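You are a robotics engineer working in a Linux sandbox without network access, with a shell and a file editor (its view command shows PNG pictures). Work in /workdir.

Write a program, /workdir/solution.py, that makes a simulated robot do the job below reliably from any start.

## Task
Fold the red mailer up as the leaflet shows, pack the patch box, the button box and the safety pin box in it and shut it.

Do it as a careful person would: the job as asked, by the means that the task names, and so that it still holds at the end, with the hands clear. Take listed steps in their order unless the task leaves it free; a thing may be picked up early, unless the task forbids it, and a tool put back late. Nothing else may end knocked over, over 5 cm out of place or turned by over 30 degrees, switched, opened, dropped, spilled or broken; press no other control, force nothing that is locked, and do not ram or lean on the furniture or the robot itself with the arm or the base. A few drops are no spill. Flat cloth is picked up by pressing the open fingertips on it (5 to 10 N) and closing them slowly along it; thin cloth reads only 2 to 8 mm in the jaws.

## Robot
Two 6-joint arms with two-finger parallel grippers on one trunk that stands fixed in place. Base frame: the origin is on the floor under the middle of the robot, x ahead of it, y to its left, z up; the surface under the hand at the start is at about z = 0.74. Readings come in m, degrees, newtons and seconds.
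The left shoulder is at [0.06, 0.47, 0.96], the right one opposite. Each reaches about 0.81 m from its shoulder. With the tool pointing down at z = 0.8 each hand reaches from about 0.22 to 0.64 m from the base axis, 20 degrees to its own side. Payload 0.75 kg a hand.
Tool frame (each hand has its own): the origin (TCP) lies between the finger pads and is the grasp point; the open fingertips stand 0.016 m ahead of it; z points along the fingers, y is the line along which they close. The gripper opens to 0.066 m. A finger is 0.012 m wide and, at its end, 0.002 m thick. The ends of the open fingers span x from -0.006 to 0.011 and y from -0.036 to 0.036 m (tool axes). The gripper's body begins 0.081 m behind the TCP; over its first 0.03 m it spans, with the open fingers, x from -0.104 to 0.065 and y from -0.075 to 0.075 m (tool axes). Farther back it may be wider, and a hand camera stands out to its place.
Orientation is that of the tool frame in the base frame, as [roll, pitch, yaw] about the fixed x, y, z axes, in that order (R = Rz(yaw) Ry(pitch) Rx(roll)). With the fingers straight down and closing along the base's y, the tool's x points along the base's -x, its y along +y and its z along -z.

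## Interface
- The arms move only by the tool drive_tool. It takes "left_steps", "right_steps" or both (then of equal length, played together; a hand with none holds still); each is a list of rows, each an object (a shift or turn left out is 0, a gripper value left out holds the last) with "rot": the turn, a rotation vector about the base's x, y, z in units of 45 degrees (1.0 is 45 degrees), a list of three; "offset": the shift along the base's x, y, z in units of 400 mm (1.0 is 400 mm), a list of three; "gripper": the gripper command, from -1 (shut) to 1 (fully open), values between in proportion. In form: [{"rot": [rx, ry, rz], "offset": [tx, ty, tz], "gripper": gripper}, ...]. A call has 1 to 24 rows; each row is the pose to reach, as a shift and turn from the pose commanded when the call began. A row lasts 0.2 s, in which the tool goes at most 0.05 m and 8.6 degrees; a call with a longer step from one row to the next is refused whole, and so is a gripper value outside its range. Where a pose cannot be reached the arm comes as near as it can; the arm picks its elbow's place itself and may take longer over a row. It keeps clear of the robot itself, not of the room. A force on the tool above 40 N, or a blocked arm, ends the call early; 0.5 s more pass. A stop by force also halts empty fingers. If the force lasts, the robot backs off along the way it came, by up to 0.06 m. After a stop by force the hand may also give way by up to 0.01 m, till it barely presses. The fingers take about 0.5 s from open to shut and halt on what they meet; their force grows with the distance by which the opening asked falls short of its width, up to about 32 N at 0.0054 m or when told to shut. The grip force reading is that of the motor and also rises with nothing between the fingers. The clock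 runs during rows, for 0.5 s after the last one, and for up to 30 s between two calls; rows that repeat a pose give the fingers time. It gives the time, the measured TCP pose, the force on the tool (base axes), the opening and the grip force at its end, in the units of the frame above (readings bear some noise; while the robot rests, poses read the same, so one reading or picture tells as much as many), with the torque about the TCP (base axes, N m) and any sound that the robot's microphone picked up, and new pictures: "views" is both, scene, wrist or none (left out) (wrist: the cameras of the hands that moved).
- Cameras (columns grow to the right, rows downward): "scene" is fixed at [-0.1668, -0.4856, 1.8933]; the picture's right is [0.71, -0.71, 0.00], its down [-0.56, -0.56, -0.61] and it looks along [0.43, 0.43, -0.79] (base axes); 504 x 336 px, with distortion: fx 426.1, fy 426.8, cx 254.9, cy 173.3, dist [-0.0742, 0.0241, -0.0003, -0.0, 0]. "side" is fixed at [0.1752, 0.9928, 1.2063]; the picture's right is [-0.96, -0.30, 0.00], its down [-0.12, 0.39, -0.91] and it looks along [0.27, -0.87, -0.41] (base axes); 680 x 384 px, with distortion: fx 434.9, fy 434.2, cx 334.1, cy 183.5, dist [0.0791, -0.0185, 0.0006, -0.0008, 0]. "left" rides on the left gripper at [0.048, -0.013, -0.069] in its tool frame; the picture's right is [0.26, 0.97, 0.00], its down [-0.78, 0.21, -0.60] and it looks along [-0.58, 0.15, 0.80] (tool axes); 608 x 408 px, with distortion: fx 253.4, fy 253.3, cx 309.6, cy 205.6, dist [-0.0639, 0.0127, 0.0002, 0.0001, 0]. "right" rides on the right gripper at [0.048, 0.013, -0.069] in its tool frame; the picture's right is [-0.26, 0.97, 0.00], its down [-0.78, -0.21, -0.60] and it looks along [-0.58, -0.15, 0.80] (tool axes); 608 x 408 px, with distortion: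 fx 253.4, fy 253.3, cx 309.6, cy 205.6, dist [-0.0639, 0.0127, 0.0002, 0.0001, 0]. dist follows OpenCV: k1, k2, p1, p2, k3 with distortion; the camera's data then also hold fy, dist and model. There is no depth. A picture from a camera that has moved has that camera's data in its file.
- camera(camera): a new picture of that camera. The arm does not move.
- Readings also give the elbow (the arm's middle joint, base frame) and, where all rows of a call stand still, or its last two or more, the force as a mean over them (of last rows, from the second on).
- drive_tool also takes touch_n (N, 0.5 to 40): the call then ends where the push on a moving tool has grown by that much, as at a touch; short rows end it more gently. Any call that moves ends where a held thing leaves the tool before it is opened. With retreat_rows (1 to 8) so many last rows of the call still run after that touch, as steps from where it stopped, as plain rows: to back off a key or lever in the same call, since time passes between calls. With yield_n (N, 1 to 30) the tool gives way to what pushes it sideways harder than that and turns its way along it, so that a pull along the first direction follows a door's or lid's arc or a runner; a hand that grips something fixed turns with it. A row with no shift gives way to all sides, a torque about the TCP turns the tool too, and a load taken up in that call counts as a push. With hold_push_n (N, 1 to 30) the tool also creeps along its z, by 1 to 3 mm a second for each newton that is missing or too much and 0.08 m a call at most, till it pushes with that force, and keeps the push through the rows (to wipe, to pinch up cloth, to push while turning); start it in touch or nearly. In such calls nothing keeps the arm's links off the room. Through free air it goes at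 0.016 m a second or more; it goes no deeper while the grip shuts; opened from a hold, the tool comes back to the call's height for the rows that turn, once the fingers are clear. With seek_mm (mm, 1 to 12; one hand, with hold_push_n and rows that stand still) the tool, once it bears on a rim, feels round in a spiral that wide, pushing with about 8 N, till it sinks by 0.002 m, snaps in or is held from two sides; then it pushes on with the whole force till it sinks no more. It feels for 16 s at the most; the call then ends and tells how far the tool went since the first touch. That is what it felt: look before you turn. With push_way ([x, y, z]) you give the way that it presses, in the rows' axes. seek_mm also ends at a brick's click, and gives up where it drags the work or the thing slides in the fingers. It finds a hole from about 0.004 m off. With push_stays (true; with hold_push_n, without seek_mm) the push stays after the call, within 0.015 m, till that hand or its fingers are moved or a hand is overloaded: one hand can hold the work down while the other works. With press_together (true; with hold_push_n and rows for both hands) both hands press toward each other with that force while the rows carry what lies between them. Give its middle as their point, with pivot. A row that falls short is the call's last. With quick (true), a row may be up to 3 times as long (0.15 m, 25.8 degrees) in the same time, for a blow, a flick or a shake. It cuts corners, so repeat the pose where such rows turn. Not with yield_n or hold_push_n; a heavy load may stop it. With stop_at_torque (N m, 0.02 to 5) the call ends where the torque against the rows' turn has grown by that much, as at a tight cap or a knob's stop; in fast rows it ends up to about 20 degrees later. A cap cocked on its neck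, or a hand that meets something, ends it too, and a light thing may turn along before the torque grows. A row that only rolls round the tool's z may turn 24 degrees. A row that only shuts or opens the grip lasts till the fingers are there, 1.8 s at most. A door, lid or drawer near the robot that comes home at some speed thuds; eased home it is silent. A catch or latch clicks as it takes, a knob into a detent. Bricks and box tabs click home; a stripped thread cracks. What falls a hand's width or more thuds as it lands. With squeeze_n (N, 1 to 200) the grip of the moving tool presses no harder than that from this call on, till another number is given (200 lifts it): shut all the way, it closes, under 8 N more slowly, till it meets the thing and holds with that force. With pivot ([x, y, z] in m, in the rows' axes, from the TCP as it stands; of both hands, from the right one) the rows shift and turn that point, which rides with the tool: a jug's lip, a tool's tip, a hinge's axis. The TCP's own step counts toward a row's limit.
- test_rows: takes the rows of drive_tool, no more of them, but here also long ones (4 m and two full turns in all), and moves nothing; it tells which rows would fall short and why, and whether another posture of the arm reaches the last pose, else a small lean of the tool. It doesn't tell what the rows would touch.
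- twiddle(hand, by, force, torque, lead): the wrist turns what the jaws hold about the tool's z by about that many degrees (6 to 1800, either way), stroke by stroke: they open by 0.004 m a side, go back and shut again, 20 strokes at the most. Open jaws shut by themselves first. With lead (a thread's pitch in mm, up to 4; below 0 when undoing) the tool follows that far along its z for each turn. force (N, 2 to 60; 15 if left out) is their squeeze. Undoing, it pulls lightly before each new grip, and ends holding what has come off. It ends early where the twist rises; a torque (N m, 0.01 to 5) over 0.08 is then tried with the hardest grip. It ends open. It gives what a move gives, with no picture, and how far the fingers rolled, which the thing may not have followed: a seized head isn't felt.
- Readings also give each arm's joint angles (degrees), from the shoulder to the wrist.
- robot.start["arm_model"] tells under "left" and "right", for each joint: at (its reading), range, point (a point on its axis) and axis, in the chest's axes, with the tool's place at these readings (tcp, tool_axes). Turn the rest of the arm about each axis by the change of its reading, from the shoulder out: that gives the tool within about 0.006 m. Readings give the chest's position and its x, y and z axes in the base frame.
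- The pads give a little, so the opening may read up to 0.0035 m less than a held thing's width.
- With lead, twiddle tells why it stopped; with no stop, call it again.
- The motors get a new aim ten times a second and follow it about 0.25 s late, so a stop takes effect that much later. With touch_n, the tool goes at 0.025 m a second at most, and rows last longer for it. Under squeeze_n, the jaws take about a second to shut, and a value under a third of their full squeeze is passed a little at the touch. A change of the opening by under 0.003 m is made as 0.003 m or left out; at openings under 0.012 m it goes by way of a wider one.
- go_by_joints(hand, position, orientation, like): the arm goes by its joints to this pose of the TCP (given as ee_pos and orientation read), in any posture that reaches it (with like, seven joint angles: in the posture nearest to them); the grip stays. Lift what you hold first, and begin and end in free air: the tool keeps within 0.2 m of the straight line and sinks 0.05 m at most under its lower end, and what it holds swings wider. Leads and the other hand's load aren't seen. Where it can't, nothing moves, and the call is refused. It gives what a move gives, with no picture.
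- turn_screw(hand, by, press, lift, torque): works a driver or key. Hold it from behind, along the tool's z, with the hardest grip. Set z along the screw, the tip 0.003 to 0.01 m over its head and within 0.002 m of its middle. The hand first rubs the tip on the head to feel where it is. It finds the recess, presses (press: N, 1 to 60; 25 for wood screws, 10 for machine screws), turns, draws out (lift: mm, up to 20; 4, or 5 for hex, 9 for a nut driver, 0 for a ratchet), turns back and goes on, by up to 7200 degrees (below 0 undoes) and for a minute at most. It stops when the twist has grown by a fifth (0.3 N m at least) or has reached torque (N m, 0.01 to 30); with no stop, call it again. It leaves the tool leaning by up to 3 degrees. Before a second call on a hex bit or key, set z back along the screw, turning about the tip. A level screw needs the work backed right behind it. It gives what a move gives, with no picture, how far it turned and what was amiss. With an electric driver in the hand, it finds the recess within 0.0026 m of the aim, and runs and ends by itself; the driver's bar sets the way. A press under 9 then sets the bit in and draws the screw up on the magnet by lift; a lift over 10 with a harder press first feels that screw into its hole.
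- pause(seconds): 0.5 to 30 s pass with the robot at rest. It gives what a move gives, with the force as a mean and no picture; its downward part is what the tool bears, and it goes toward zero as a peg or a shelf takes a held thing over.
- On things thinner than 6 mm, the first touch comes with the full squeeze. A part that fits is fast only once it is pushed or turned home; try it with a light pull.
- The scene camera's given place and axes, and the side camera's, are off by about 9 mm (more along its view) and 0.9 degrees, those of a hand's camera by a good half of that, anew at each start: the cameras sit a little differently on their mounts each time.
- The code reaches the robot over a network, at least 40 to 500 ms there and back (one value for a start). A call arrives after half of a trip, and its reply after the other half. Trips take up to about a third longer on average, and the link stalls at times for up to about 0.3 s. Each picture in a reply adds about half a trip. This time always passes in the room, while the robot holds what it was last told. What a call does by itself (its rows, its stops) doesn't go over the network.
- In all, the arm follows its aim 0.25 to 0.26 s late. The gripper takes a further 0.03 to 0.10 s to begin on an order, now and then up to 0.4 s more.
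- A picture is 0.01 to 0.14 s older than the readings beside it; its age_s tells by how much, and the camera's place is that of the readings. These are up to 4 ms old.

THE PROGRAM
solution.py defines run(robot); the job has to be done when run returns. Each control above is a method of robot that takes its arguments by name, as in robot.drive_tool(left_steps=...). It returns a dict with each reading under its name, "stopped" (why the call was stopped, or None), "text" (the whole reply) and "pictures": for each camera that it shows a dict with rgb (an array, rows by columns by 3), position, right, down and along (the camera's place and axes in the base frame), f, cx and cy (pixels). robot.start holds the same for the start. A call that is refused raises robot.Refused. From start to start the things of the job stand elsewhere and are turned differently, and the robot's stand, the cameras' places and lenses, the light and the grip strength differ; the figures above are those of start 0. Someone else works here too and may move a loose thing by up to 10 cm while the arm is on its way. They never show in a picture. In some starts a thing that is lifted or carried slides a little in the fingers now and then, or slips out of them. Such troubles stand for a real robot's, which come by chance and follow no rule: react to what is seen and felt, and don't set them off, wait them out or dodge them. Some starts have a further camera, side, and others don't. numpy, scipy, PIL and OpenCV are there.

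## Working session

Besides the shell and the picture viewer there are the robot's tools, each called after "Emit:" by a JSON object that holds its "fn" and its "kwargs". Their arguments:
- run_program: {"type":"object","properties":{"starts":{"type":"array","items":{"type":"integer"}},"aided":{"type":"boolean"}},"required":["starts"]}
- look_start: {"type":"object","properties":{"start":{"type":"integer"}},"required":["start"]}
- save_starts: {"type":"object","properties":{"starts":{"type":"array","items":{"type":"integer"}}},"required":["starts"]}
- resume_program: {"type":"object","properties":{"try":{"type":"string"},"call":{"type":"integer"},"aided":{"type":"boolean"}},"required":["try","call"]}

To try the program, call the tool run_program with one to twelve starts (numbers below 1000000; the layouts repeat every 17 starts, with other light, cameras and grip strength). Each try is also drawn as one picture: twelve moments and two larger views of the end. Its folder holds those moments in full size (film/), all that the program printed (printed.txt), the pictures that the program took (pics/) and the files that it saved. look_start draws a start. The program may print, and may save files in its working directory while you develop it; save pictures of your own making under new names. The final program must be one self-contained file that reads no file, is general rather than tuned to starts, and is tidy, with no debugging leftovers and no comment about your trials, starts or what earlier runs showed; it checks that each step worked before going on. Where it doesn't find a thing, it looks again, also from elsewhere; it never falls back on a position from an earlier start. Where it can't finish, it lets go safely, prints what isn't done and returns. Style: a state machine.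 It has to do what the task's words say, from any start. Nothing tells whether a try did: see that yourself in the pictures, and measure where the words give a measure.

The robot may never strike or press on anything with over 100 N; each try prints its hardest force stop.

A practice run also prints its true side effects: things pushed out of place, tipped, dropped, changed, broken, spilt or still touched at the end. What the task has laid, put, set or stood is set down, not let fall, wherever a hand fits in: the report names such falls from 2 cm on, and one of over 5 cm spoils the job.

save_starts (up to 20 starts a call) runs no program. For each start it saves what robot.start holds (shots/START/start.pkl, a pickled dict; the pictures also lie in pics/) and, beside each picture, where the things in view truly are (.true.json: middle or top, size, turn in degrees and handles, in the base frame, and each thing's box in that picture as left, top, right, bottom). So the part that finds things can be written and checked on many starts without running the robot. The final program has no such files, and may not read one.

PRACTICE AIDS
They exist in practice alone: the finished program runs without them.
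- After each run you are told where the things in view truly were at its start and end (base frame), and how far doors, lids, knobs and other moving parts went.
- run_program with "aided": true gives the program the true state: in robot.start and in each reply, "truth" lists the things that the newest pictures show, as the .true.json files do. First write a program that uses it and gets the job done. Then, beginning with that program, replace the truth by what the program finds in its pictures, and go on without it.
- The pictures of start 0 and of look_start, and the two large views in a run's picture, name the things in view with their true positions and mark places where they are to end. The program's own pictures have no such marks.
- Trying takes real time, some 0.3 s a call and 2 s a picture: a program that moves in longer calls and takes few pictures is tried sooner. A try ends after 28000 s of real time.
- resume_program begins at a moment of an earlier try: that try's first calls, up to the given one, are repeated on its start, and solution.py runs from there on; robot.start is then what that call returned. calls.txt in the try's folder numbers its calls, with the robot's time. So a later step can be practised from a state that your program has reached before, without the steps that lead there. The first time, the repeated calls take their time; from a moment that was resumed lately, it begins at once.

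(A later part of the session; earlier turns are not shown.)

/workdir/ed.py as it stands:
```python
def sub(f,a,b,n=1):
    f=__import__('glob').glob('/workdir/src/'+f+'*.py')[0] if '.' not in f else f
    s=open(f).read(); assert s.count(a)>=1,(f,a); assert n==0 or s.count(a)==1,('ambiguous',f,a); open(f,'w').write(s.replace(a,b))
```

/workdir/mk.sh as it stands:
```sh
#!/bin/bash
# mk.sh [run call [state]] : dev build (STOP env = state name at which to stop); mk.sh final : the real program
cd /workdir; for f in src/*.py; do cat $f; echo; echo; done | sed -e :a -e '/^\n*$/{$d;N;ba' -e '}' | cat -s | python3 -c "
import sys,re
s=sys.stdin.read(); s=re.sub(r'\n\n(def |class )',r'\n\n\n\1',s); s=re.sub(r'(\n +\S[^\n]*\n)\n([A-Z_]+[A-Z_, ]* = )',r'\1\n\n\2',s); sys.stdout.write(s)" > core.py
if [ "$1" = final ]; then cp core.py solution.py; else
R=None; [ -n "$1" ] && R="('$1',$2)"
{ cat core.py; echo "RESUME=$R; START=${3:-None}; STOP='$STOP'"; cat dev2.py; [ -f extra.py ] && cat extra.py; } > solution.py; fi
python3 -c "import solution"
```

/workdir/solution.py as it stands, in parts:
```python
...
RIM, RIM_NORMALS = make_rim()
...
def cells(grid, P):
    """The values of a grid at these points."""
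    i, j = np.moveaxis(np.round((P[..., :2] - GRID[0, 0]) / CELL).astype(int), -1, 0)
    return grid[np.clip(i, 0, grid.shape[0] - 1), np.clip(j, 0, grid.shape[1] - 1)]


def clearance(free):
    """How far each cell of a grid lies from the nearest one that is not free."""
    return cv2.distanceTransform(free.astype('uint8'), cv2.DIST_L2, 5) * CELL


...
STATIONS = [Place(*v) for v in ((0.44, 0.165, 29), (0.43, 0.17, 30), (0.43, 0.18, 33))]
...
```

```bash
cd /workdir && diff -r old/src_071 src; cat st.py
```

```text
diff -r old/src_071/c_arm.py src/c_arm.py
253c253,259
<         self.arms = (self.left, self.right)
---
>         self.arms, self.locking = (self.left, self.right), None
> 
>     def listen(self, reply):
>         """Counts the clicks in a reply for the hand that is locking its side wall."""
>         if self.locking:
>             self.locking.clicks += sum(line.count('click') for line in re.findall('heard.*', reply.get('text', '')))
>         return reply
258c264
<         return reply
---
>         return self.listen(reply)
265c271
<         views = [View(self.robot.camera(camera=eye.side)['pictures'][eye.side]) for eye in eyes]
---
>         views = [View(self.listen(self.robot.camera(camera=eye.side))['pictures'][eye.side]) for eye in eyes]
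295d300
<             arm.clicks += sum(line.count('click') for line in reply['text'].split('\n') if 'heard' in line)
diff -r old/src_071/e_folds.py src/e_folds.py
195c195
<         """Sweeps an ear in with the shut fingers and on beyond square, till it stays in."""
---
>         """Sweeps an ear in with the shut fingers and on beyond square, till it stays in; its wall tips out a bit."""
212a213
>         self.angles[wall] = min(self.angles[wall], 78)
268a270
>         self.rig.locking = arm
import glob,lab,solution,sys
from solution import *
G=vars(solution); ims=[]
for d in sorted(glob.glob('runs/069_*')+glob.glob('runs/07[03]_*'),key=lambda d:int(d.split('start')[1])%17):
    f=sorted(glob.glob(d+'/ck_*.pkl'))[2]; i,o=pickle.load(open(f,'rb')); J=lab.thaw(o,G)
    room=clearance(J.free); out=[]
    for pl in STATIONS:
        P=RIM@pl.R.T+pl.t; c=cells(room,P[P[:,0]>.45]); out.append('%4.0f/%3.0f'%(c.min()*1e3,np.maximum(.02-c,0).sum()*1e3))
    print(d[5:],'L%d'%(int(d.split('start')[1])%17),out,J.station and (J.station.y,J.station.yaw),round(J.left.far,3))
    if d[5:] in sys.argv[1:]:
        im=np.dstack([J.free*200]*3).astype('uint8'); im=cv2.resize(im,None,fx=2,fy=2,interpolation=0)
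        for pl,col in zip(STATIONS,((0,0,255),(0,255,0),(255,0,0))):
            for p in RIM@pl.R.T+pl.t: i,j=(p[:2]-GRID[0,0])/CELL*2; cv2.circle(im,(int(j+1),int(i+1)),1,col,-1)
        ims.append(im[::-1,::-1])
cv2.imwrite('v/a.png',np.vstack([np.hstack(ims[:2]),np.hstack(ims[2:4])]))
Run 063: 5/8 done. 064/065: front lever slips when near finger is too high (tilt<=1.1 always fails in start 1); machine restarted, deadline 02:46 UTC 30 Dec
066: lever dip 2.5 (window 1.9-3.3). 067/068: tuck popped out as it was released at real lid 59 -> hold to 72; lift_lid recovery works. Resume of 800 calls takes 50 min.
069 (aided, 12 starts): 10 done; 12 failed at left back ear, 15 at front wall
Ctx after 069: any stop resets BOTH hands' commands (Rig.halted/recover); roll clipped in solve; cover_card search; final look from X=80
```

```bash
cd /workdir && python3 - <<'E'
from ed import sub
sub('f_','''        """Where the front and back walls are folded: the first place at which the blank's far half has room."""
        room = clearance(self.free)

        def margin(place):
            P = RIM @ place.R.T + place.t
            return min(cells(room, P[P[:, 0] > 0.45]).min(), 0.018)

        return max(STATIONS, key=margin)
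''','''        """Where the front and back walls are folded: the place at which the blank's far half lacks the least room."""
        room = clearance(self.free)

        def shortfall(place):
            P = RIM @ place.R.T + place.t
            return np.maximum(0.018 - cells(room, P[P[:, 0] > 0.45]), 0).sum()

        return min(STATIONS, key=shortfall)
''')
E
./mk.sh final; awk 'length>120{print FILENAME": "FNR": "length}' solution.py; wc -l solution.py; sed -n 1,330p solution.py
```

```text
2214 solution.py
"""Folds a roll-end mailer, packs three small boxes into it and shuts it.

Lengths are in metres and angles in degrees, except in the mailer's own frame, which is in
millimetres: X from the front wall toward the lid, Y to the left, Z up from the table.
"""
import collections
import copy
import itertools
import math
import re

import cv2
import numpy as np
from scipy.optimize import least_squares
from scipy.spatial.transform import Rotation

A = np.array
EX, EY, EZ = np.eye(3)
TABLE = 0.74
CARD = 0.003
CELL = 0.004
GRID = np.stack(np.meshgrid(np.arange(0.15, 0.9, CELL), np.arange(-0.6, 0.8, CELL), indexing='ij'), -1)
CELLS = np.dstack([GRID, np.full(GRID.shape[:2], TABLE)])


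class Trouble(Exception):
    """A step did not work and cannot be put right."""


class Unseen(Trouble):
    """The pictures do not show the mailer well enough to go on from here."""


class Stopped(Exception):
    """A move of this arm ended early."""

    def __init__(self, arm, why):
        super().__init__(why)
        self.arm = arm


def unit(v):
    v = A(v, float)
    return v / np.linalg.norm(v)


def rotm(v):
    return cv2.Rodrigues(A(v, float))[0]


def rotv(R):
    return Rotation.from_matrix(R).as_rotvec()


def rot(axis, deg):
    return rotm(unit(axis) * math.radians(deg))


def rz(deg):
    return rot(EZ, deg)


def cosd(a):
    return math.cos(math.radians(a))


def sind(a):
    return math.sin(math.radians(a))


def wrap(a, period=360):
    return (a + period / 2) % period - period / 2


def turn_between(R0, R1):
    return math.degrees(np.linalg.norm(rotv(R1 @ R0.T)))


def aim(azimuth, tilt, roll=0):
    """Axes of a hand whose fingers lean by tilt from straight down toward azimuth.

    With no roll the fingers lie side by side and the hand's camera is beneath them; a roll of 90
    puts one finger under the other and the camera on the left."""
    return rz(azimuth) @ rot(EY, -tilt) @ np.diag([-1.0, 1.0, -1.0]) @ rz(roll)


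def arc(cx, cy, r, a0, a1):
    return [(cx + r * cosd(a), cy + r * sind(a)) for a in np.linspace(a0, a1, 5)]


def make_panels():
    """name: (parent, point on the crease, its axis, outline), all as the blank lies flat."""
    panels = {}

    def add(name, parent, pivot, axis, outline):
        poly = A(outline, float) / 1000
        if cv2.contourArea(poly.astype('float32'), True) < 0:
            poly = poly[::-1]
        panels[name] = (parent, A([*pivot, 1.5]) / 1000, A(axis, float), poly)

    add('base', None, (0, 0), EZ, [(-59, -98.3), (59, -98.3), (59, 98.3), (-59, 98.3)])
    add('front', 'base', (-59, 0), EY,
        [(-59, -95), (-59, 95), (-132, 95)] + arc(-132, 0, 10, 90, -90) + [(-132, -95)])
    add('back', 'base', (59, 0), -EY, [(59, -95), (59, 95), (132.2, 95), (132.2, -95)])
    add('lid', 'back', (132.2, 0), -EY, [(132.2, -87.2), (132.2, 87.2), (247, 87.2), (247, -87.2)])
    add('tuck', 'lid', (247, 0), -EY,
        [(247, -82.3), (247, 82.3)] + arc(294.7, 64.3, 18, 90, 0) + arc(294.7, -64.3, 18, 0, -90))
    ear = [(62, 95), (130, 95), (127.5, 125), (114, 149.8), (62, 149.8)]
    wing = [(134, 87.2), (239.5, 87.2), (217, 151), (183, 151), (170, 142), (159.7, 133),
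            (147.7, 119.4), (138.3, 104)]
    for side, s in (('l', 1), ('r', -1)):
        for name, parent, y, k, outline in (
                ('fe', 'front', 95, -1, ear), ('be', 'back', 95, 1, ear), ('w', 'lid', 87.2, 1, wing),
                ('o', 'base', 98.3, 1, [(-60.2, 98.3), (60.2, 98.3), (60.2, 171.3), (-60.2, 171.3)]),
                ('t', side + 'o', 171.3, 1, [(-57, 171.3), (57, 171.3), (57, 178.2), (-57, 178.2)]),
                ('i', side + 't', 178.2, 1, [(-56, 178.2), (56, 178.2), (53.2, 248.5), (-53.2, 248.5)])):
            add(side + name, parent, (0, s * y), s * EX, [(k * u, s * v) for u, v in outline])
    return panels


PANELS = make_panels()


def panel_frames(angles):
    """name: (R, t), which take a panel from the flat blank to its place at these crease angles."""
    frames = {}
    for name, (parent, pivot, axis, _) in PANELS.items():
        if parent is None:
            frames[name] = (np.eye(3), np.zeros(3))
        else:
            R = rot(axis, angles.get(name, 0.0))
            Rp, tp = frames[parent]
            frames[name] = (Rp @ R, tp + Rp @ (pivot - R @ pivot))
    return frames


def on(panel, point, angles):
    """Where a point of the flat blank comes to lie when it goes with this panel."""
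    R, t = panel_frames(angles)[panel]
    return R @ A(point, float) + t * 1000


class Place:
    """Where the mailer's base lies on the table."""

    def __init__(self, x, y, yaw):
        self.x, self.y, self.yaw = x, y, yaw
        self.R, self.t = rz(yaw), A([x, y, TABLE])

    def at(self, *mm):
        return self.t + self.R @ np.ravel(mm) / 1000

    def pose(self, point, R, grip=0, push=(0, 0, 0)):
        """Takes (point, axes, opening in mm, push in N) from the mailer's frame to the robot's."""
        return self.at(point), self.R @ R, grip / 1000, self.R @ A(push, float)

    def local(self, p):
        return (A(p) - self.t) @ self.R * 1000

    def toward(self, other, share, turn=None):
        return Place(*(self.t + (other.t - self.t) * share)[:2],
                     self.yaw + wrap(other.yaw - self.yaw) * (share if turn is None else turn))

    def near(self, other, metres, degrees):
        return np.linalg.norm(self.t - other.t) < metres and abs(wrap(self.yaw - other.yaw)) < degrees


class View:
    """A picture with its lens and the place of its camera."""

    def __init__(self, picture):
        self.rgb = picture['rgb'].astype('float32')
        f = picture['f']
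        self.K = A([[f, 0, picture['cx']], [0, picture.get('fy', f), picture['cy']], [0, 0, 1]])
        self.dist = A(picture.get('dist', [0] * 5), float)
        u, _, v = np.linalg.svd(np.column_stack([picture[k] for k in ('right', 'down', 'along')]))
        self.R, self.t = u @ v, A(picture['position'], float)
        self.slack = (0.0007, 0.003)

    def pixel(self, Q):
        """Pixels of points that are given in the camera's frame."""
        z = np.maximum(Q[..., 2], 1e-3)
        x, y = Q[..., 0] / z, Q[..., 1] / z
        k1, k2, p1, p2, k3 = self.dist
        r2 = np.minimum(x * x + y * y, 2.5)
        g = 1 + r2 * (k1 + r2 * (k2 + r2 * k3))
        u = x * g + 2 * p1 * x * y + p2 * (r2 + 2 * x * x)
        v = y * g + p1 * (r2 + 2 * y * y) + 2 * p2 * x * y
        return np.stack([self.K[0, 0] * u + self.K[0, 2], self.K[1, 1] * v + self.K[1, 2]], -1)

    def project(self, P):
        return self.pixel((P - self.t) @ self.R)

    def inside(self, uv, margin=4):
        h, w = self.rgb.shape[:2]
        return ((uv[..., 0] > margin) & (uv[..., 0] < w - 1 - margin)
                & (uv[..., 1] > margin) & (uv[..., 1] < h - 1 - margin))

    def sees(self, P):
        Q = (P - self.t) @ self.R
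        return (Q[..., 2] > 0.5 * np.linalg.norm(Q, axis=-1)) & self.inside(self.pixel(Q))

    def sample(self, uv):
        uv = uv.astype('float32')
        return cv2.remap(self.rgb, uv[..., 0], uv[..., 1], cv2.INTER_LINEAR)

    def normals(self, Q, along, outward):
        """Unit normals in the picture of edges that run along `along` through the points Q."""
        uv = self.pixel(Q)
        d = self.pixel(Q + along * 1e-4) - uv
        n = np.column_stack([d[:, 1], -d[:, 0]]) / (np.linalg.norm(d, axis=1, keepdims=True) + 1e-12)
        return uv, n * np.where(np.sum((self.pixel(Q + outward * 1e-4) - uv) * n, 1) < 0, -1, 1)[:, None]

    def gradients(self, Q, n):
        """How far the pixels move along n when the points Q move by a metre along each axis."""
        uv = self.pixel(Q)
        return np.stack([np.sum((self.pixel(Q + e * 1e-5) - uv) * n, 1) / 1e-5 for e in np.eye(3)], 1)


def excess(c, i, j):
    """By what share the colours c hold more of channel i than of channel j."""
    return (c[..., i] - c[..., j]) / (c[..., i] + c[..., j] + 6)


def redness(c):
    return excess(c, 0, 1)


def is_card(c):
    return (redness(c) > 0.2) & (excess(c, 1, 2) < 0.2)


def is_yellow(c):
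    return (excess(c, 1, 2) > 0.3) & (redness(c) > 0) & (redness(c) < 0.24)


def is_blue(c):
    return (excess(c, 2, 0) > 0.1) & (excess(c, 2, 1) > 0.08) & (c[..., 2] > 22)


def is_green(c):
    return (redness(c) < -0.21) & (excess(c, 1, 2) > 0.1)


def is_white(c):
    return (c.min(-1) > 0.76 * c.max(-1)) & (c.min(-1) > 80) & (redness(c) > -0.045)


def is_table(c):
    green = c[..., 1]
    return (redness(c) < np.where(green > 30, -0.02, -0.04)) & (green > 14) & (green > 0.97 * c[..., 2])


def card_on_table(c):
    """Rates each step of the profiles c as a change from card to table."""
    red, table = redness(c), is_table(c)
    ok = (red[:, :-14] > 0.17) & (red[:, 2:-12] > 0.17) & table[:, 12:-2] & table[:, 14:]
    return np.where(ok, red[:, 5:-9] - red[:, 9:-5], -9), c[..., 0] - c[..., 1]


def card_on_light(c):
    """The same, where the background may also be something as light as the card's red."""
    red, green = redness(c), c[..., 1]
    clear = is_table(c)[:, 12:] | ((red[:, 12:] < 0.05) & (green[:, 12:] > 1.1 * c[:, :-12, 0]))
    ok = (red[:, :-14] > 0.17) & (red[:, 2:-12] > 0.17) & clear[:, :-2] & clear[:, 2:]
    return np.where(ok, red[:, 5:-9] - red[:, 9:-5], -9), c[..., 0] - green


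def cut_on_card(c):
    """Rates each step of the profiles c as the middle of a pale cut edge with red card on both sides."""
    red = redness(c)
    sides = np.minimum(red[:, :-14], red[:, 14:])
    middle = (red[:, 6:-8] + red[:, 7:-7] + red[:, 8:-6]) / 3
    dip = np.maximum(np.percentile(red, 70, axis=1, keepdims=True) - 0.03 - red, 0)
    return np.where(sides > 0.25, sides - middle - 0.04, -9), -200 * (np.cumsum(dip, 1) - dip / 2)


def finger_on_light(c):
    """Rates each step of the profiles c as a change from a dark finger to something lighter."""
    v = c.max(2)
    dark, light = np.maximum(v[:, :-14], v[:, 2:-12]), np.minimum(v[:, 12:-2], v[:, 14:])
    ok = (dark < 70) & (light > 1.6 * dark + 12)
    return np.where(ok, (v[:, 9:-5] - v[:, 5:-9]) / (light + 5) - 0.1, -9), -v


def find_edges(view, uv, n, reach, rate):
    """Looks along the normals n for the edge that `rate` describes; gives its pixels and which are found."""
    steps = np.arange(-reach - 4, reach + 4.01, 0.5)
    score, level = rate(view.sample(uv[:, None] + n[:, None] * steps[None, :, None]))
    score = score - 0.003 * abs(steps[7:-7])
    rows, k = np.arange(len(uv)), score.argmax(1)
    window = level[rows[:, None], k[:, None] + np.arange(15)]
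    high, low = window[:, :3].mean(1, keepdims=True), window[:, -3:].mean(1, keepdims=True)
    share = np.clip((window - low) / np.maximum(high - low, 1), -0.2, 1.2)
    found = uv + n * (steps[k + 7] + (share.sum(1) - 7.5) * 0.5)[:, None]
    return found, (score[rows, k] > 0) & view.inside(found)


def fit_pose(view, R, t, edges, rate, reaches, slack):
    """Fits the pose (R, t) of a rigid thing in the camera's frame to its edges in the picture."""
    R0, t0 = R, t
    for reach in reaches:
        P, along, outward = edges(-R.T @ t)
        Q = P @ R.T + t
        uv, n = view.normals(Q, along @ R.T, outward @ R.T)
        found, good = find_edges(view, uv, n, reach, rate)
        good &= (Q[:, 2] > 0.02) & view.inside(uv)
        if good.sum() < 15:
            return None
        P, n, found = P[good], n[good], found[good]
        for _ in range(6):
            Q = P @ R.T + t
            miss = np.sum((found - view.pixel(Q)) * n, 1)
            G = view.gradients(Q, n)
            J = np.hstack([G, np.cross(Q, G)])
            scale = max(0.5, min(reach / 2, 1.5 * np.median(abs(miss))))
            weight = 1 / (1 + (miss / scale) ** 2)
            info = J.T @ (J * weight[:, None])
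            gone = np.append(t - R @ R0.T @ t0, rotv(R @ R0.T))
            prior = (2 * scale / np.repeat(slack, 3)) ** 2
            x = np.linalg.solve(info + np.diag(prior), J.T @ (weight * miss) - prior * gone)
            R, t = rotm(x[3:]) @ R, rotm(x[3:]) @ t + x[:3]
    return dict(R=R, t=t, info=info, hits=int((abs(miss) < 1).sum()), found=len(miss))


def outline_points(gap=0.001):
    """Points round each flat panel: its number, the points, their outward normals and which border on card."""
    shapes = [(p[3] * 1e4).astype('float32') for p in PANELS.values()]
    found = []
    for part, (name, (_, _, _, poly)) in enumerate(PANELS.items()):
```

Emit:
{"fn": "run_program", "kwargs": {"starts": [71,72,73,74,75,76,77,78,79,80,103,120]}}

```text
start 71: the program ran to its end; ended at 1369 s after 762 calls; force stops 0; side effects: none; picture: runs/075_start71/film.png
truly, at the start (base frame, m): red mailer middle [0.415, 0.36, 0.741], turned -83.0 degrees; patch box middle [0.443, -0.029, 0.748], turned -79.0 degrees; red mailer inside top [0.419, 0.36, 0.743], turned -83.0 degrees; button box middle [0.324, -0.013, 0.748], turned -103.0 degrees; safety pin box middle [0.529, -0.011, 0.748], turned -102.0 degrees; red mailer right inner wall middle [0.441, 0.147, 0.741], turned to 0.0 degrees (shut 90.0, open 0.0); red mailer right wall top middle [0.436, 0.186, 0.741], turned to 0.0 degrees (shut 90.0, open 0.0); red mailer front wall middle [0.321, 0.348, 0.741], turned to 0.0 degrees (shut 90.0, open 0.0); red mailer left front ear middle [0.307, 0.469, 0.741], turned to -0.0 degrees (shut 90.0, open 0.0); red mailer right front ear middle [0.336, 0.228, 0.741], turned to -0.0 degrees (shut 90.0, open 0.0); red mailer right outer wall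 middle [0.431, 0.226, 0.741], turned to -0.0 degrees (shut 90.0, open 0.0); red mailer left outer wall middle [0.399, 0.494, 0.741], turned to -0.0 degrees (shut 90.0, open 0.0); red mailer left wall top middle [0.394, 0.533, 0.741], turned to 0.0 degrees (shut 90.0, open 0.0); red mailer left inner wall middle [0.389, 0.572, 0.741], turned to 0.0 degrees (shut 90.0, open 0.0); red mailer back wall middle [0.51, 0.371, 0.741], turned to -0.0 degrees (shut 90.0, open 0.0); red mailer left back ear middle [0.494, 0.491, 0.741], turned to 0.0 degrees (shut 90.0, open 0.0)
truly, at the end (base frame, m): red mailer middle [0.379, 0.009, 0.741], turned -90.0 degrees; patch box middle [0.384, 0.06, 0.751], turned -2.0 degrees; red mailer inside top [0.383, 0.009, 0.743], turned -90.0 degrees; button box middle [0.381, -0.049, 0.751], turned 2.0 degrees; safety pin box middle [0.382, 0.004, 0.751], turned -179.0 degrees; red mailer left wall top middle [0.378, 0.104, 0.815], turned to 89.1 degrees (shut 90.0, open 0.0); red mailer right wall top middle [0.38, -0.087, 0.815], turned to 89.1 degrees (shut 90.0, open 0.0); red mailer left front ear middle [0.345, 0.103, 0.777], turned to 89.5 degrees (shut 90.0, open 0.0); red mailer left outer wall middle [0.378, 0.107, 0.778], turned to 89.6 degrees (shut 90.0, open 0.0); red mailer left inner wall middle [0.378, 0.1, 0.779], turned to 90.3 degrees (shut 90.0, open 0.0); red mailer left lid wing middle [0.38, 0.095, 0.785], turned to 91.2 degrees (shut 90.0, open 0.0); red mailer right front ear middle [0.347, -0.087, 0.777], turned to 89.5 degrees (shut 90.0, open 0.0); red mailer left back ear middle [0.41, 0.104, 0.776], turned to 89.5 degrees (shut 90.0, open 0.0); red mailer right outer wall middle [0.38, -0.09, 0.778],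 turned to 89.6 degrees (shut 90.0, open 0.0); red mailer right inner wall middle [0.38, -0.083, 0.779], turned to 90.3 degrees (shut 90.0, open 0.0); red mailer right lid wing middle [0.381, -0.079, 0.785], turned to 89.7 degrees (shut 90.0, open 0.0)
truly, parts that move: red mailer right inner wall turns from 90 (shut) to 0 (open) degrees: 0 at the start, 0 to 111.1 on the way, 90.3 at the end; red mailer right wall top turns from 90 (shut) to 0 (open) degrees: 0 at the start, -0.4 to 97.8 on the way, 89.1 at the end; red mailer front wall turns from 90 (shut) to 0 (open) degrees: 0 at the start, 0 to 150 on the way, 89.4 at the end; red mailer left front ear turns from 90 (shut) to 0 (open) degrees: -0 at the start, -34.3 to 153.2 on the way, 89.5 at the end; red mailer right front ear turns from 90 (shut) to 0 (open) degrees: -0 at the start, -34.3 to 152.2 on the way, 89.5 at the end; red mailer right outer wall turns from 90 (shut) to 0 (open) degrees: -0 at the start, -2.5 to 90.2 on the way, 89.6 at the end; red mailer left outer wall turns from 90 (shut) to 0 (open) degrees: -0 at the start, -0.9 to 90.3 on the way, 89.6 at the end; red mailer left wall top turns from 90 (shut) to 0 (open) degrees: 0 at the start, 0 to 99.5 on the way, 89.1 at the end

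start 72: the program ran to its end; ended at 398 s after 302 calls; force stops 0; side effects: none; picture: runs/075_start72/film.png
truly, at the start (base frame, m): red mailer middle [0.417, 0.328, 0.741], turned -88.0 degrees; patch box middle [0.432, 0.001, 0.748], turned -98.0 degrees; red mailer inside top [0.421, 0.328, 0.743], turned -88.0 degrees; button box middle [0.331, 0.015, 0.748], turned -93.0 degrees; safety pin box middle [0.525, 0.01, 0.748], turned -97.0 degrees; red mailer right inner wall middle [0.424, 0.114, 0.741], turned to 0.0 degrees (shut 90.0, open 0.0); red mailer right front ear middle [0.327, 0.203, 0.741], turned to -0.0 degrees (shut 90.0, open 0.0); red mailer right wall top middle [0.423, 0.153, 0.741], turned to 0.0 degrees (shut 90.0, open 0.0); red mailer right outer wall middle [0.422, 0.193, 0.741], turned to -0.0 degrees (shut 90.0, open 0.0); red mailer front wall middle [0.322, 0.324, 0.741], turned to 0.0 degrees (shut 90.0, open 0.0); red mailer left front ear middle [0.319, 0.446, 0.741], turned to -0.0 degrees (shut 90.0, open 0.0); red mailer right back ear middle [0.515, 0.209, 0.741], turned to 0.0 degrees (shut 90.0, open 0.0); red mailer left outer wall middle [0.412, 0.462, 0.741], turned to -0.0 degrees (shut 90.0, open 0.0); red mailer left wall top middle [0.411, 0.502, 0.741], turned to 0.0 degrees (shut 90.0, open 0.0); red mailer left inner wall middle [0.409, 0.541, 0.741], turned to 0.0 degrees (shut 90.0, open 0.0); red mailer back wall middle [0.513, 0.331, 0.741], turned to -0.0 degrees (shut 90.0, open 0.0)
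truly, at the end (base frame, m): red mailer middle [0.417, 0.328, 0.741], turned -88.0 degrees; patch box middle [0.432, 0.001, 0.748], turned -98.0 degrees; red mailer inside top [0.421, 0.328, 0.743], turned -88.0 degrees; button box middle [0.331, 0.015, 0.748], turned -93.0 degrees; safety pin box middle [0.525, 0.01, 0.748], turned -97.0 degrees; red mailer left front ear middle [0.319, 0.446, 0.741], turned to -0.0 degrees (shut 90.0, open 0.0); red mailer front wall middle [0.322, 0.324, 0.741], turned to 0.0 degrees (shut 90.0, open 0.0); red mailer left outer wall middle [0.412, 0.462, 0.741], turned to -0.0 degrees (shut 90.0, open 0.0); red mailer left wall top middle [0.411, 0.502, 0.741], turned to 0.0 degrees (shut 90.0, open 0.0); red mailer left inner wall middle [0.409, 0.541, 0.741], turned to 0.0 degrees (shut 90.0, open 0.0); red mailer right front ear middle [0.327, 0.203, 0.741], turned to -0.0 degrees (shut 90.0, open 0.0); red mailer left back ear middle [0.507, 0.452, 0.741], turned to 0.0 degrees (shut 90.0, open 0.0); red mailer back wall middle [0.513, 0.331, 0.741], turned to -0.0 degrees (shut 90.0, open 0.0); red mailer right outer wall middle [0.422, 0.193, 0.741], turned to -0.0 degrees (shut 90.0, open 0.0); red mailer right wall top middle [0.423, 0.153, 0.741], turned to 0.0 degrees (shut 90.0, open 0.0); red mailer right back ear middle [0.515, 0.209, 0.741], turned to 0.0 degrees (shut 90.0, open 0.0)
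truly, parts that move: red mailer right inner wall turns from 90 (shut) to 0 (open) degrees: 0 at the start, 0 to 0 on the way, 0 at the end; red mailer right front ear turns from 90 (shut) to 0 (open) degrees: -0 at the start, -0 to -0 on the way, -0 at the end; red mailer right wall top turns from 90 (shut) to 0 (open) degrees: 0 at the start, 0 to 0 on the way, 0 at the end; red mailer right outer wall turns from 90 (shut) to 0 (open) degrees: -0 at the start, -0 to -0 on the way, -0 at the end; red mailer front wall turns from 90 (shut) to 0 (open) degrees: 0 at the start, 0 to 0 on the way, 0 at the end; red mailer left front ear turns from 90 (shut) to 0 (open) degrees: -0 at the start, -0 to -0 on the way, -0 at the end; red mailer right back ear turns from 90 (shut) to 0 (open) degrees: 0 at the start, 0 to 0 on the way, 0 at the end; red mailer left outer wall turns from 90 (shut) to 0 (open) degrees: -0 at the start, -0 to -0 on the way, -0 at the end
Gave up: could not find the blank. Not done: find the blank, find the boxes, set the button box aside, set the patch box aside, set the safety pin box aside, slide the blank, measure the blank, lift the wing, fold the back wall, lift the front edge, fold the front wall, shift the tray, fold the left front ear, fold the left back ear, fold the right front ear, fold the right back ear, lean the lid back, right the front wall, raise the right wall, roll the right wall, lock the right wall, raise the left wall, roll the left wall, lock the left wall, press the right wall home, pack the patch box, stow the patch box, pack the button box, stow the button box, pack the safety pin box, tidy the row of boxes, fold the tuck flap, fold the right wing, fold the left wing, see that the lid is open, shut the lid.

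start 73: the program ran to its end; ended at 1396 s after 773 calls; force stops 0; side effects: none; picture: runs/075_start73/film.png
truly, at the start (base frame, m): red mailer middle [0.37, 0.303, 0.741], turned -89.0 degrees; patch box middle [0.396, -0.042, 0.748], turned -95.0 degrees; red mailer inside top [0.374, 0.303, 0.743], turned -89.0 degrees; button box middle [0.279, -0.043, 0.748], turned -105.0 degrees; safety pin box middle [0.475, -0.032, 0.748], turned -94.0 degrees; red mailer right inner wall middle [0.372, 0.089, 0.741], turned to 0.0 degrees (shut 90.0, open 0.0); red mailer right wall top middle [0.371, 0.129, 0.741], turned to 0.0 degrees (shut 90.0, open 0.0); red mailer left outer wall middle [0.368, 0.438, 0.741], turned to -0.0 degrees (shut 90.0, open 0.0); red mailer left wall top middle [0.368, 0.478, 0.741], turned to 0.0 degrees (shut 90.0, open 0.0); red mailer left back ear middle [0.462, 0.426, 0.741], turned to 0.0 degrees (shut 90.0, open 0.0); red mailer right outer wall middle [0.371, 0.168, 0.741], turned to -0.0 degrees (shut 90.0, open 0.0); red mailer left inner wall middle [0.367, 0.518, 0.741], turned to 0.0 degrees (shut 90.0, open 0.0); red mailer left front ear middle [0.274, 0.424, 0.741], turned to -0.0 degrees (shut 90.0, open 0.0); red mailer right front ear middle [0.277, 0.181, 0.741], turned to -0.0 degrees (shut 90.0, open 0.0); red mailer back wall middle [0.465, 0.304, 0.741], turned to -0.0 degrees (shut 90.0, open 0.0); red mailer left lid wing middle [0.558, 0.42, 0.741], turned to 0.0 degrees (shut 90.0, open 0.0)
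truly, at the end (base frame, m): red mailer middle [0.378, 0.008, 0.741], turned -90.0 degrees; patch box middle [0.383, 0.058, 0.751], turned -1.0 degrees; red mailer inside top [0.382, 0.008, 0.743], turned -90.0 degrees; button box middle [0.38, -0.053, 0.751], turned 2.0 degrees; safety pin box middle [0.383, 0.0, 0.751], turned 0.0 degrees; red mailer left wall top middle [0.378, 0.103, 0.815], turned to 90.3 degrees (shut 90.0, open 0.0); red mailer right wall top middle [0.378, -0.087, 0.815], turned to 89.7 degrees (shut 90.0, open 0.0); red mailer left front ear middle [0.345, 0.103, 0.777], turned to 89.5 degrees (shut 90.0, open 0.0); red mailer left outer wall middle [0.378, 0.107, 0.778], turned to 89.6 degrees (shut 90.0, open 0.0); red mailer left lid wing middle [0.38, 0.095, 0.785], turned to 90.1 degrees (shut 90.0, open 0.0); red mailer left inner wall middle [0.378, 0.099, 0.779], turned to 89.2 degrees (shut 90.0, open 0.0); red mailer left back ear middle [0.41, 0.103, 0.776], turned to 89.5 degrees (shut 90.0, open 0.0); red mailer right front ear middle [0.345, -0.087, 0.777], turned to 89.6 degrees (shut 90.0, open 0.0); red mailer right outer wall middle [0.378, -0.09, 0.778], turned to 89.6 degrees (shut 90.0, open 0.0); red mailer right lid wing middle [0.38, -0.079, 0.785], turned to 89.5 degrees (shut 90.0, open 0.0); red mailer right inner wall middle [0.378, -0.083, 0.779], turned to 89.8 degrees (shut 90.0, open 0.0)
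truly, parts that move: red mailer right inner wall turns from 90 (shut) to 0 (open) degrees: 0 at the start, 0 to 109.6 on the way, 89.8 at the end; red mailer right wall top turns from 90 (shut) to 0 (open) degrees: 0 at the start, -0.1 to 98.7 on the way, 89.7 at the end; red mailer left outer wall turns from 90 (shut) to 0 (open) degrees: -0 at the start, -0.3 to 90 on the way, 89.6 at the end; red mailer left wall top turns from 90 (shut) to 0 (open) degrees: 0 at the start, 0 to 98.3 on the way, 90.3 at the end; red mailer left back ear turns from 90 (shut) to 0 (open) degrees: 0 at the start, -22.6 to 152.2 on the way, 89.5 at the end; red mailer right outer wall turns from 90 (shut) to 0 (open) degrees: -0 at the start, -3.5 to 90.2 on the way, 89.6 at the end; red mailer left inner wall turns from 90 (shut) to 0 (open) degrees: 0 at the start, 0 to 107.1 on the way, 89.2 at the end; red mailer left front ear turns from 90 (shut) to 0 (open) degrees: -0 at the start, -32.4 to 149.3 on the way, 89.5 at the end

start 74: the program ran to its end; ended at 1562 s after 784 calls; force stops 1, the hardest at 49 N; side effects: none; picture: runs/075_start74/film.png
truly, at the start (base frame, m): red mailer middle [0.418, 0.246, 0.741], turned -86.0 degrees; patch box middle [0.431, -0.123, 0.748], turned -113.0 degrees; red mailer inside top [0.422, 0.246, 0.743], turned -86.0 degrees; button box middle [0.327, -0.075, 0.748], turned -95.0 degrees; safety pin box middle [0.54, -0.121, 0.748], turned -98.0 degrees; red mailer right inner wall middle [0.434, 0.032, 0.741], turned to 0.0 degrees (shut 90.0, open 0.0); red mailer right wall top middle [0.431, 0.071, 0.741], turned to 0.0 degrees (shut 90.0, open 0.0); red mailer right front ear middle [0.333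, 0.118, 0.741], turned to -0.0 degrees (shut 90.0, open 0.0); red mailer right outer wall middle [0.428, 0.111, 0.741], turned to -0.0 degrees (shut 90.0, open 0.0); red mailer front wall middle [0.323, 0.239, 0.741], turned to 0.0 degrees (shut 90.0, open 0.0); red mailer left front ear middle [0.315, 0.36, 0.741], turned to -0.0 degrees (shut 90.0, open 0.0); red mailer right back ear middle [0.521, 0.131, 0.741], turned to 0.0 degrees (shut 90.0, open 0.0); red mailer left outer wall middle [0.408, 0.38, 0.741], turned to -0.0 degrees (shut 90.0, open 0.0); red mailer back wall middle [0.514, 0.253, 0.741], turned to -0.0 degrees (shut 90.0, open 0.0); red mailer left wall top middle [0.405, 0.42, 0.741], turned to 0.0 degrees (shut 90.0, open 0.0); red mailer left back ear middle [0.503, 0.374, 0.741], turned to 0.0 degrees (shut 90.0, open 0.0)
truly, at the end (base frame, m): red mailer middle [0.371, 0.009, 0.741], turned -91.0 degrees; patch box middle [0.378, 0.061, 0.751], turned -2.0 degrees; red mailer inside top [0.375, 0.009, 0.743], turned -91.0 degrees; button box middle [0.374, -0.047, 0.751], turned 0.0 degrees; safety pin box middle [0.376, 0.002, 0.751], turned 0.0 degrees; red mailer left wall top middle [0.373, 0.104, 0.815], turned to 89.0 degrees (shut 90.0, open 0.0); red mailer right wall top middle [0.369, -0.086, 0.815], turned to 88.7 degrees (shut 90.0, open 0.0); red mailer left front ear middle [0.34, 0.105, 0.777], turned to 89.5 degrees (shut 90.0, open 0.0); red mailer left outer wall middle [0.373, 0.108, 0.778], turned to 89.6 degrees (shut 90.0, open 0.0); tea towel middle [0.452, 0.651, 0.76], its own corners [[0.495, 0.638, 0.741], [0.531, 0.758, 0.742], [0.454, 0.738, 0.742], [0.337, 0.594, 0.741]], 24% lying open; red mailer left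 inner wall middle [0.373, 0.1, 0.779], turned to 90.4 degrees (shut 90.0, open 0.0); red mailer left lid wing middle [0.375, 0.095, 0.785], turned to 91.5 degrees (shut 90.0, open 0.0); red mailer left back ear middle [0.405, 0.103, 0.776], turned to 89.5 degrees (shut 90.0, open 0.0); red mailer right front ear middle [0.336, -0.085, 0.777], turned to 89.5 degrees (shut 90.0, open 0.0); red mailer right outer wall middle [0.369, -0.089, 0.778], turned to 89.6 degrees (shut 90.0, open 0.0); red mailer right lid wing middle [0.371, -0.078, 0.785], turned to 89.2 degrees (shut 90.0, open 0.0)
truly, parts that move: red mailer right inner wall turns from 90 (shut) to 0 (open) degrees: 0 at the start, 0 to 107.5 on the way, 90.8 at the end; red mailer right wall top turns from 90 (shut) to 0 (open) degrees: 0 at the start, -0.2 to 96.1 on the way, 88.7 at the end; red mailer right front ear turns from 90 (shut) to 0 (open) degrees: -0 at the start, -26.6 to 152.7 on the way, 89.5 at the end; red mailer right outer wall turns from 90 (shut) to 0 (open) degrees: -0 at the start, -2.9 to 90.3 on the way, 89.6 at the end; red mailer front wall turns from 90 (shut) to 0 (open) degrees: 0 at the start, 0 to 147.6 on the way, 89.4 at the end; red mailer left front ear turns from 90 (shut) to 0 (open) degrees: -0 at the start, -26.6 to 151.1 on the way, 89.5 at the end; red mailer right back ear turns from 90 (shut) to 0 (open) degrees: 0 at the start, -20.2 to 154.2 on the way, 89.5 at the end; red mailer left outer wall turns from 90 (shut) to 0 (open) degrees: -0 at the start, -0.3 to 90.3 on the way, 89.6 at the end
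Stopped while trying to roll the left wall: stopped in row 11 (left hand): the force on the tool passed its limit at 49 N (the readings are from after the stop); the commanded pose is now the measured one

start 75: the program ran to its end; ended at 1349 s after 743 calls; force stops 0; side effects: none; picture: runs/075_start75/film.png
truly, at the start (base frame, m): red mailer middle [0.415, 0.293, 0.741], turned -85.0 degrees; patch box middle [0.455, -0.036, 0.748], turned -94.0 degrees; red mailer inside top [0.419, 0.293, 0.743], turned -85.0 degrees; button box middle [0.345, -0.072, 0.748], turned -85.0 degrees; safety pin box middle [0.531, -0.058, 0.748], turned -77.0 degrees; red mailer right inner wall middle [0.435, 0.079, 0.741], turned to 0.0 degrees (shut 90.0, open 0.0); red mailer right wall top middle [0.431, 0.118, 0.741], turned to 0.0 degrees (shut 90.0, open 0.0); red mailer right front ear middle [0.332, 0.163, 0.741], turned to -0.0 degrees (shut 90.0, open 0.0); red mailer front wall middle [0.32, 0.284, 0.741], turned to 0.0 degrees (shut 90.0, open 0.0); red mailer right outer wall middle [0.427, 0.158, 0.741], turned to -0.0 degrees (shut 90.0, open 0.0); red mailer left front ear middle [0.31, 0.405, 0.741], turned to -0.0 degrees (shut 90.0, open 0.0); red mailer back wall middle [0.51, 0.301, 0.741], turned to -0.0 degrees (shut 90.0, open 0.0); red mailer right back ear middle [0.52, 0.18, 0.741], turned to 0.0 degrees (shut 90.0, open 0.0); red mailer left outer wall middle [0.403, 0.427, 0.741], turned to -0.0 degrees (shut 90.0, open 0.0); red mailer left wall top middle [0.399, 0.467, 0.741], turned to 0.0 degrees (shut 90.0, open 0.0); red mailer left back ear middle [0.498, 0.422, 0.741], turned to 0.0 degrees (shut 90.0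, open 0.0)
truly, at the end (base frame, m): red mailer middle [0.38, 0.01, 0.741], turned -89.0 degrees; patch box middle [0.384, 0.062, 0.751], turned -1.0 degrees; red mailer inside top [0.384, 0.01, 0.743], turned -89.0 degrees; button box middle [0.387, -0.05, 0.751], turned 3.0 degrees; safety pin box middle [0.384, 0.005, 0.751], turned 2.0 degrees; red mailer left wall top middle [0.377, 0.106, 0.815], turned to 90.0 degrees (shut 90.0, open 0.0); red mailer right wall top middle [0.382, -0.085, 0.815], turned to 89.6 degrees (shut 90.0, open 0.0); red mailer left front ear middle [0.344, 0.105, 0.777], turned to 89.5 degrees (shut 90.0, open 0.0); red mailer left outer wall middle [0.377, 0.109, 0.778], turned to 89.6 degrees (shut 90.0, open 0.0); red mailer left inner wall middle [0.377, 0.102, 0.779], turned to 89.4 degrees (shut 90.0, open 0.0); red mailer left lid wing middle [0.379, 0.097, 0.785], turned to 90.9 degrees (shut 90.0, open 0.0); red mailer left back ear middle [0.409, 0.106, 0.776], turned to 89.5 degrees (shut 90.0, open 0.0); red mailer right front ear middle [0.349, -0.086, 0.777], turned to 89.5 degrees (shut 90.0, open 0.0); red mailer right outer wall middle [0.382, -0.088, 0.778], turned to 89.6 degrees (shut 90.0, open 0.0); red mailer right inner wall middle [0.382, -0.081, 0.779], turned to 89.8 degrees (shut 90.0, open 0.0); red mailer right lid wing middle [0.384, -0.076, 0.785], turned to 90.8 degrees (shut 90.0, open 0.0)
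truly, parts that move: red mailer right inner wall turns from 90 (shut) to 0 (open) degrees: 0 at the start, 0 to 110.6 on the way, 89.8 at the end; red mailer right wall top turns from 90 (shut) to 0 (open) degrees: 0 at the start, -0.2 to 94.8 on the way, 89.6 at the end; red mailer right front ear turns from 90 (shut) to 0 (open) degrees: -0 at the start, -23.3 to 149.4 on the way, 89.5 at the end; red mailer front wall turns from 90 (shut) to 0 (open) degrees: 0 at the start, 0 to 146.4 on the way, 89.4 at the end; red mailer right outer wall turns from 90 (shut) to 0 (open) degrees: -0 at the start, -1.9 to 90.3 on the way, 89.6 at the end; red mailer left front ear turns from 90 (shut) to 0 (open) degrees: -0 at the start, -23.3 to 150 on the way, 89.5 at the end; red mailer back wall turns from 90 (shut) to 0 (open) degrees: -0 at the start, -0 to 90.9 on the way, 90.9 at the end; red mailer right back ear turns from 90 (shut) to 0 (open) degrees: 0 at the start, -18.3 to 156.3 on the way, 89.5 at the end

start 76: the program ran to its end; ended at 1561 s after 775 calls; force stops 0; side effects: none; picture: runs/075_start76/film.png
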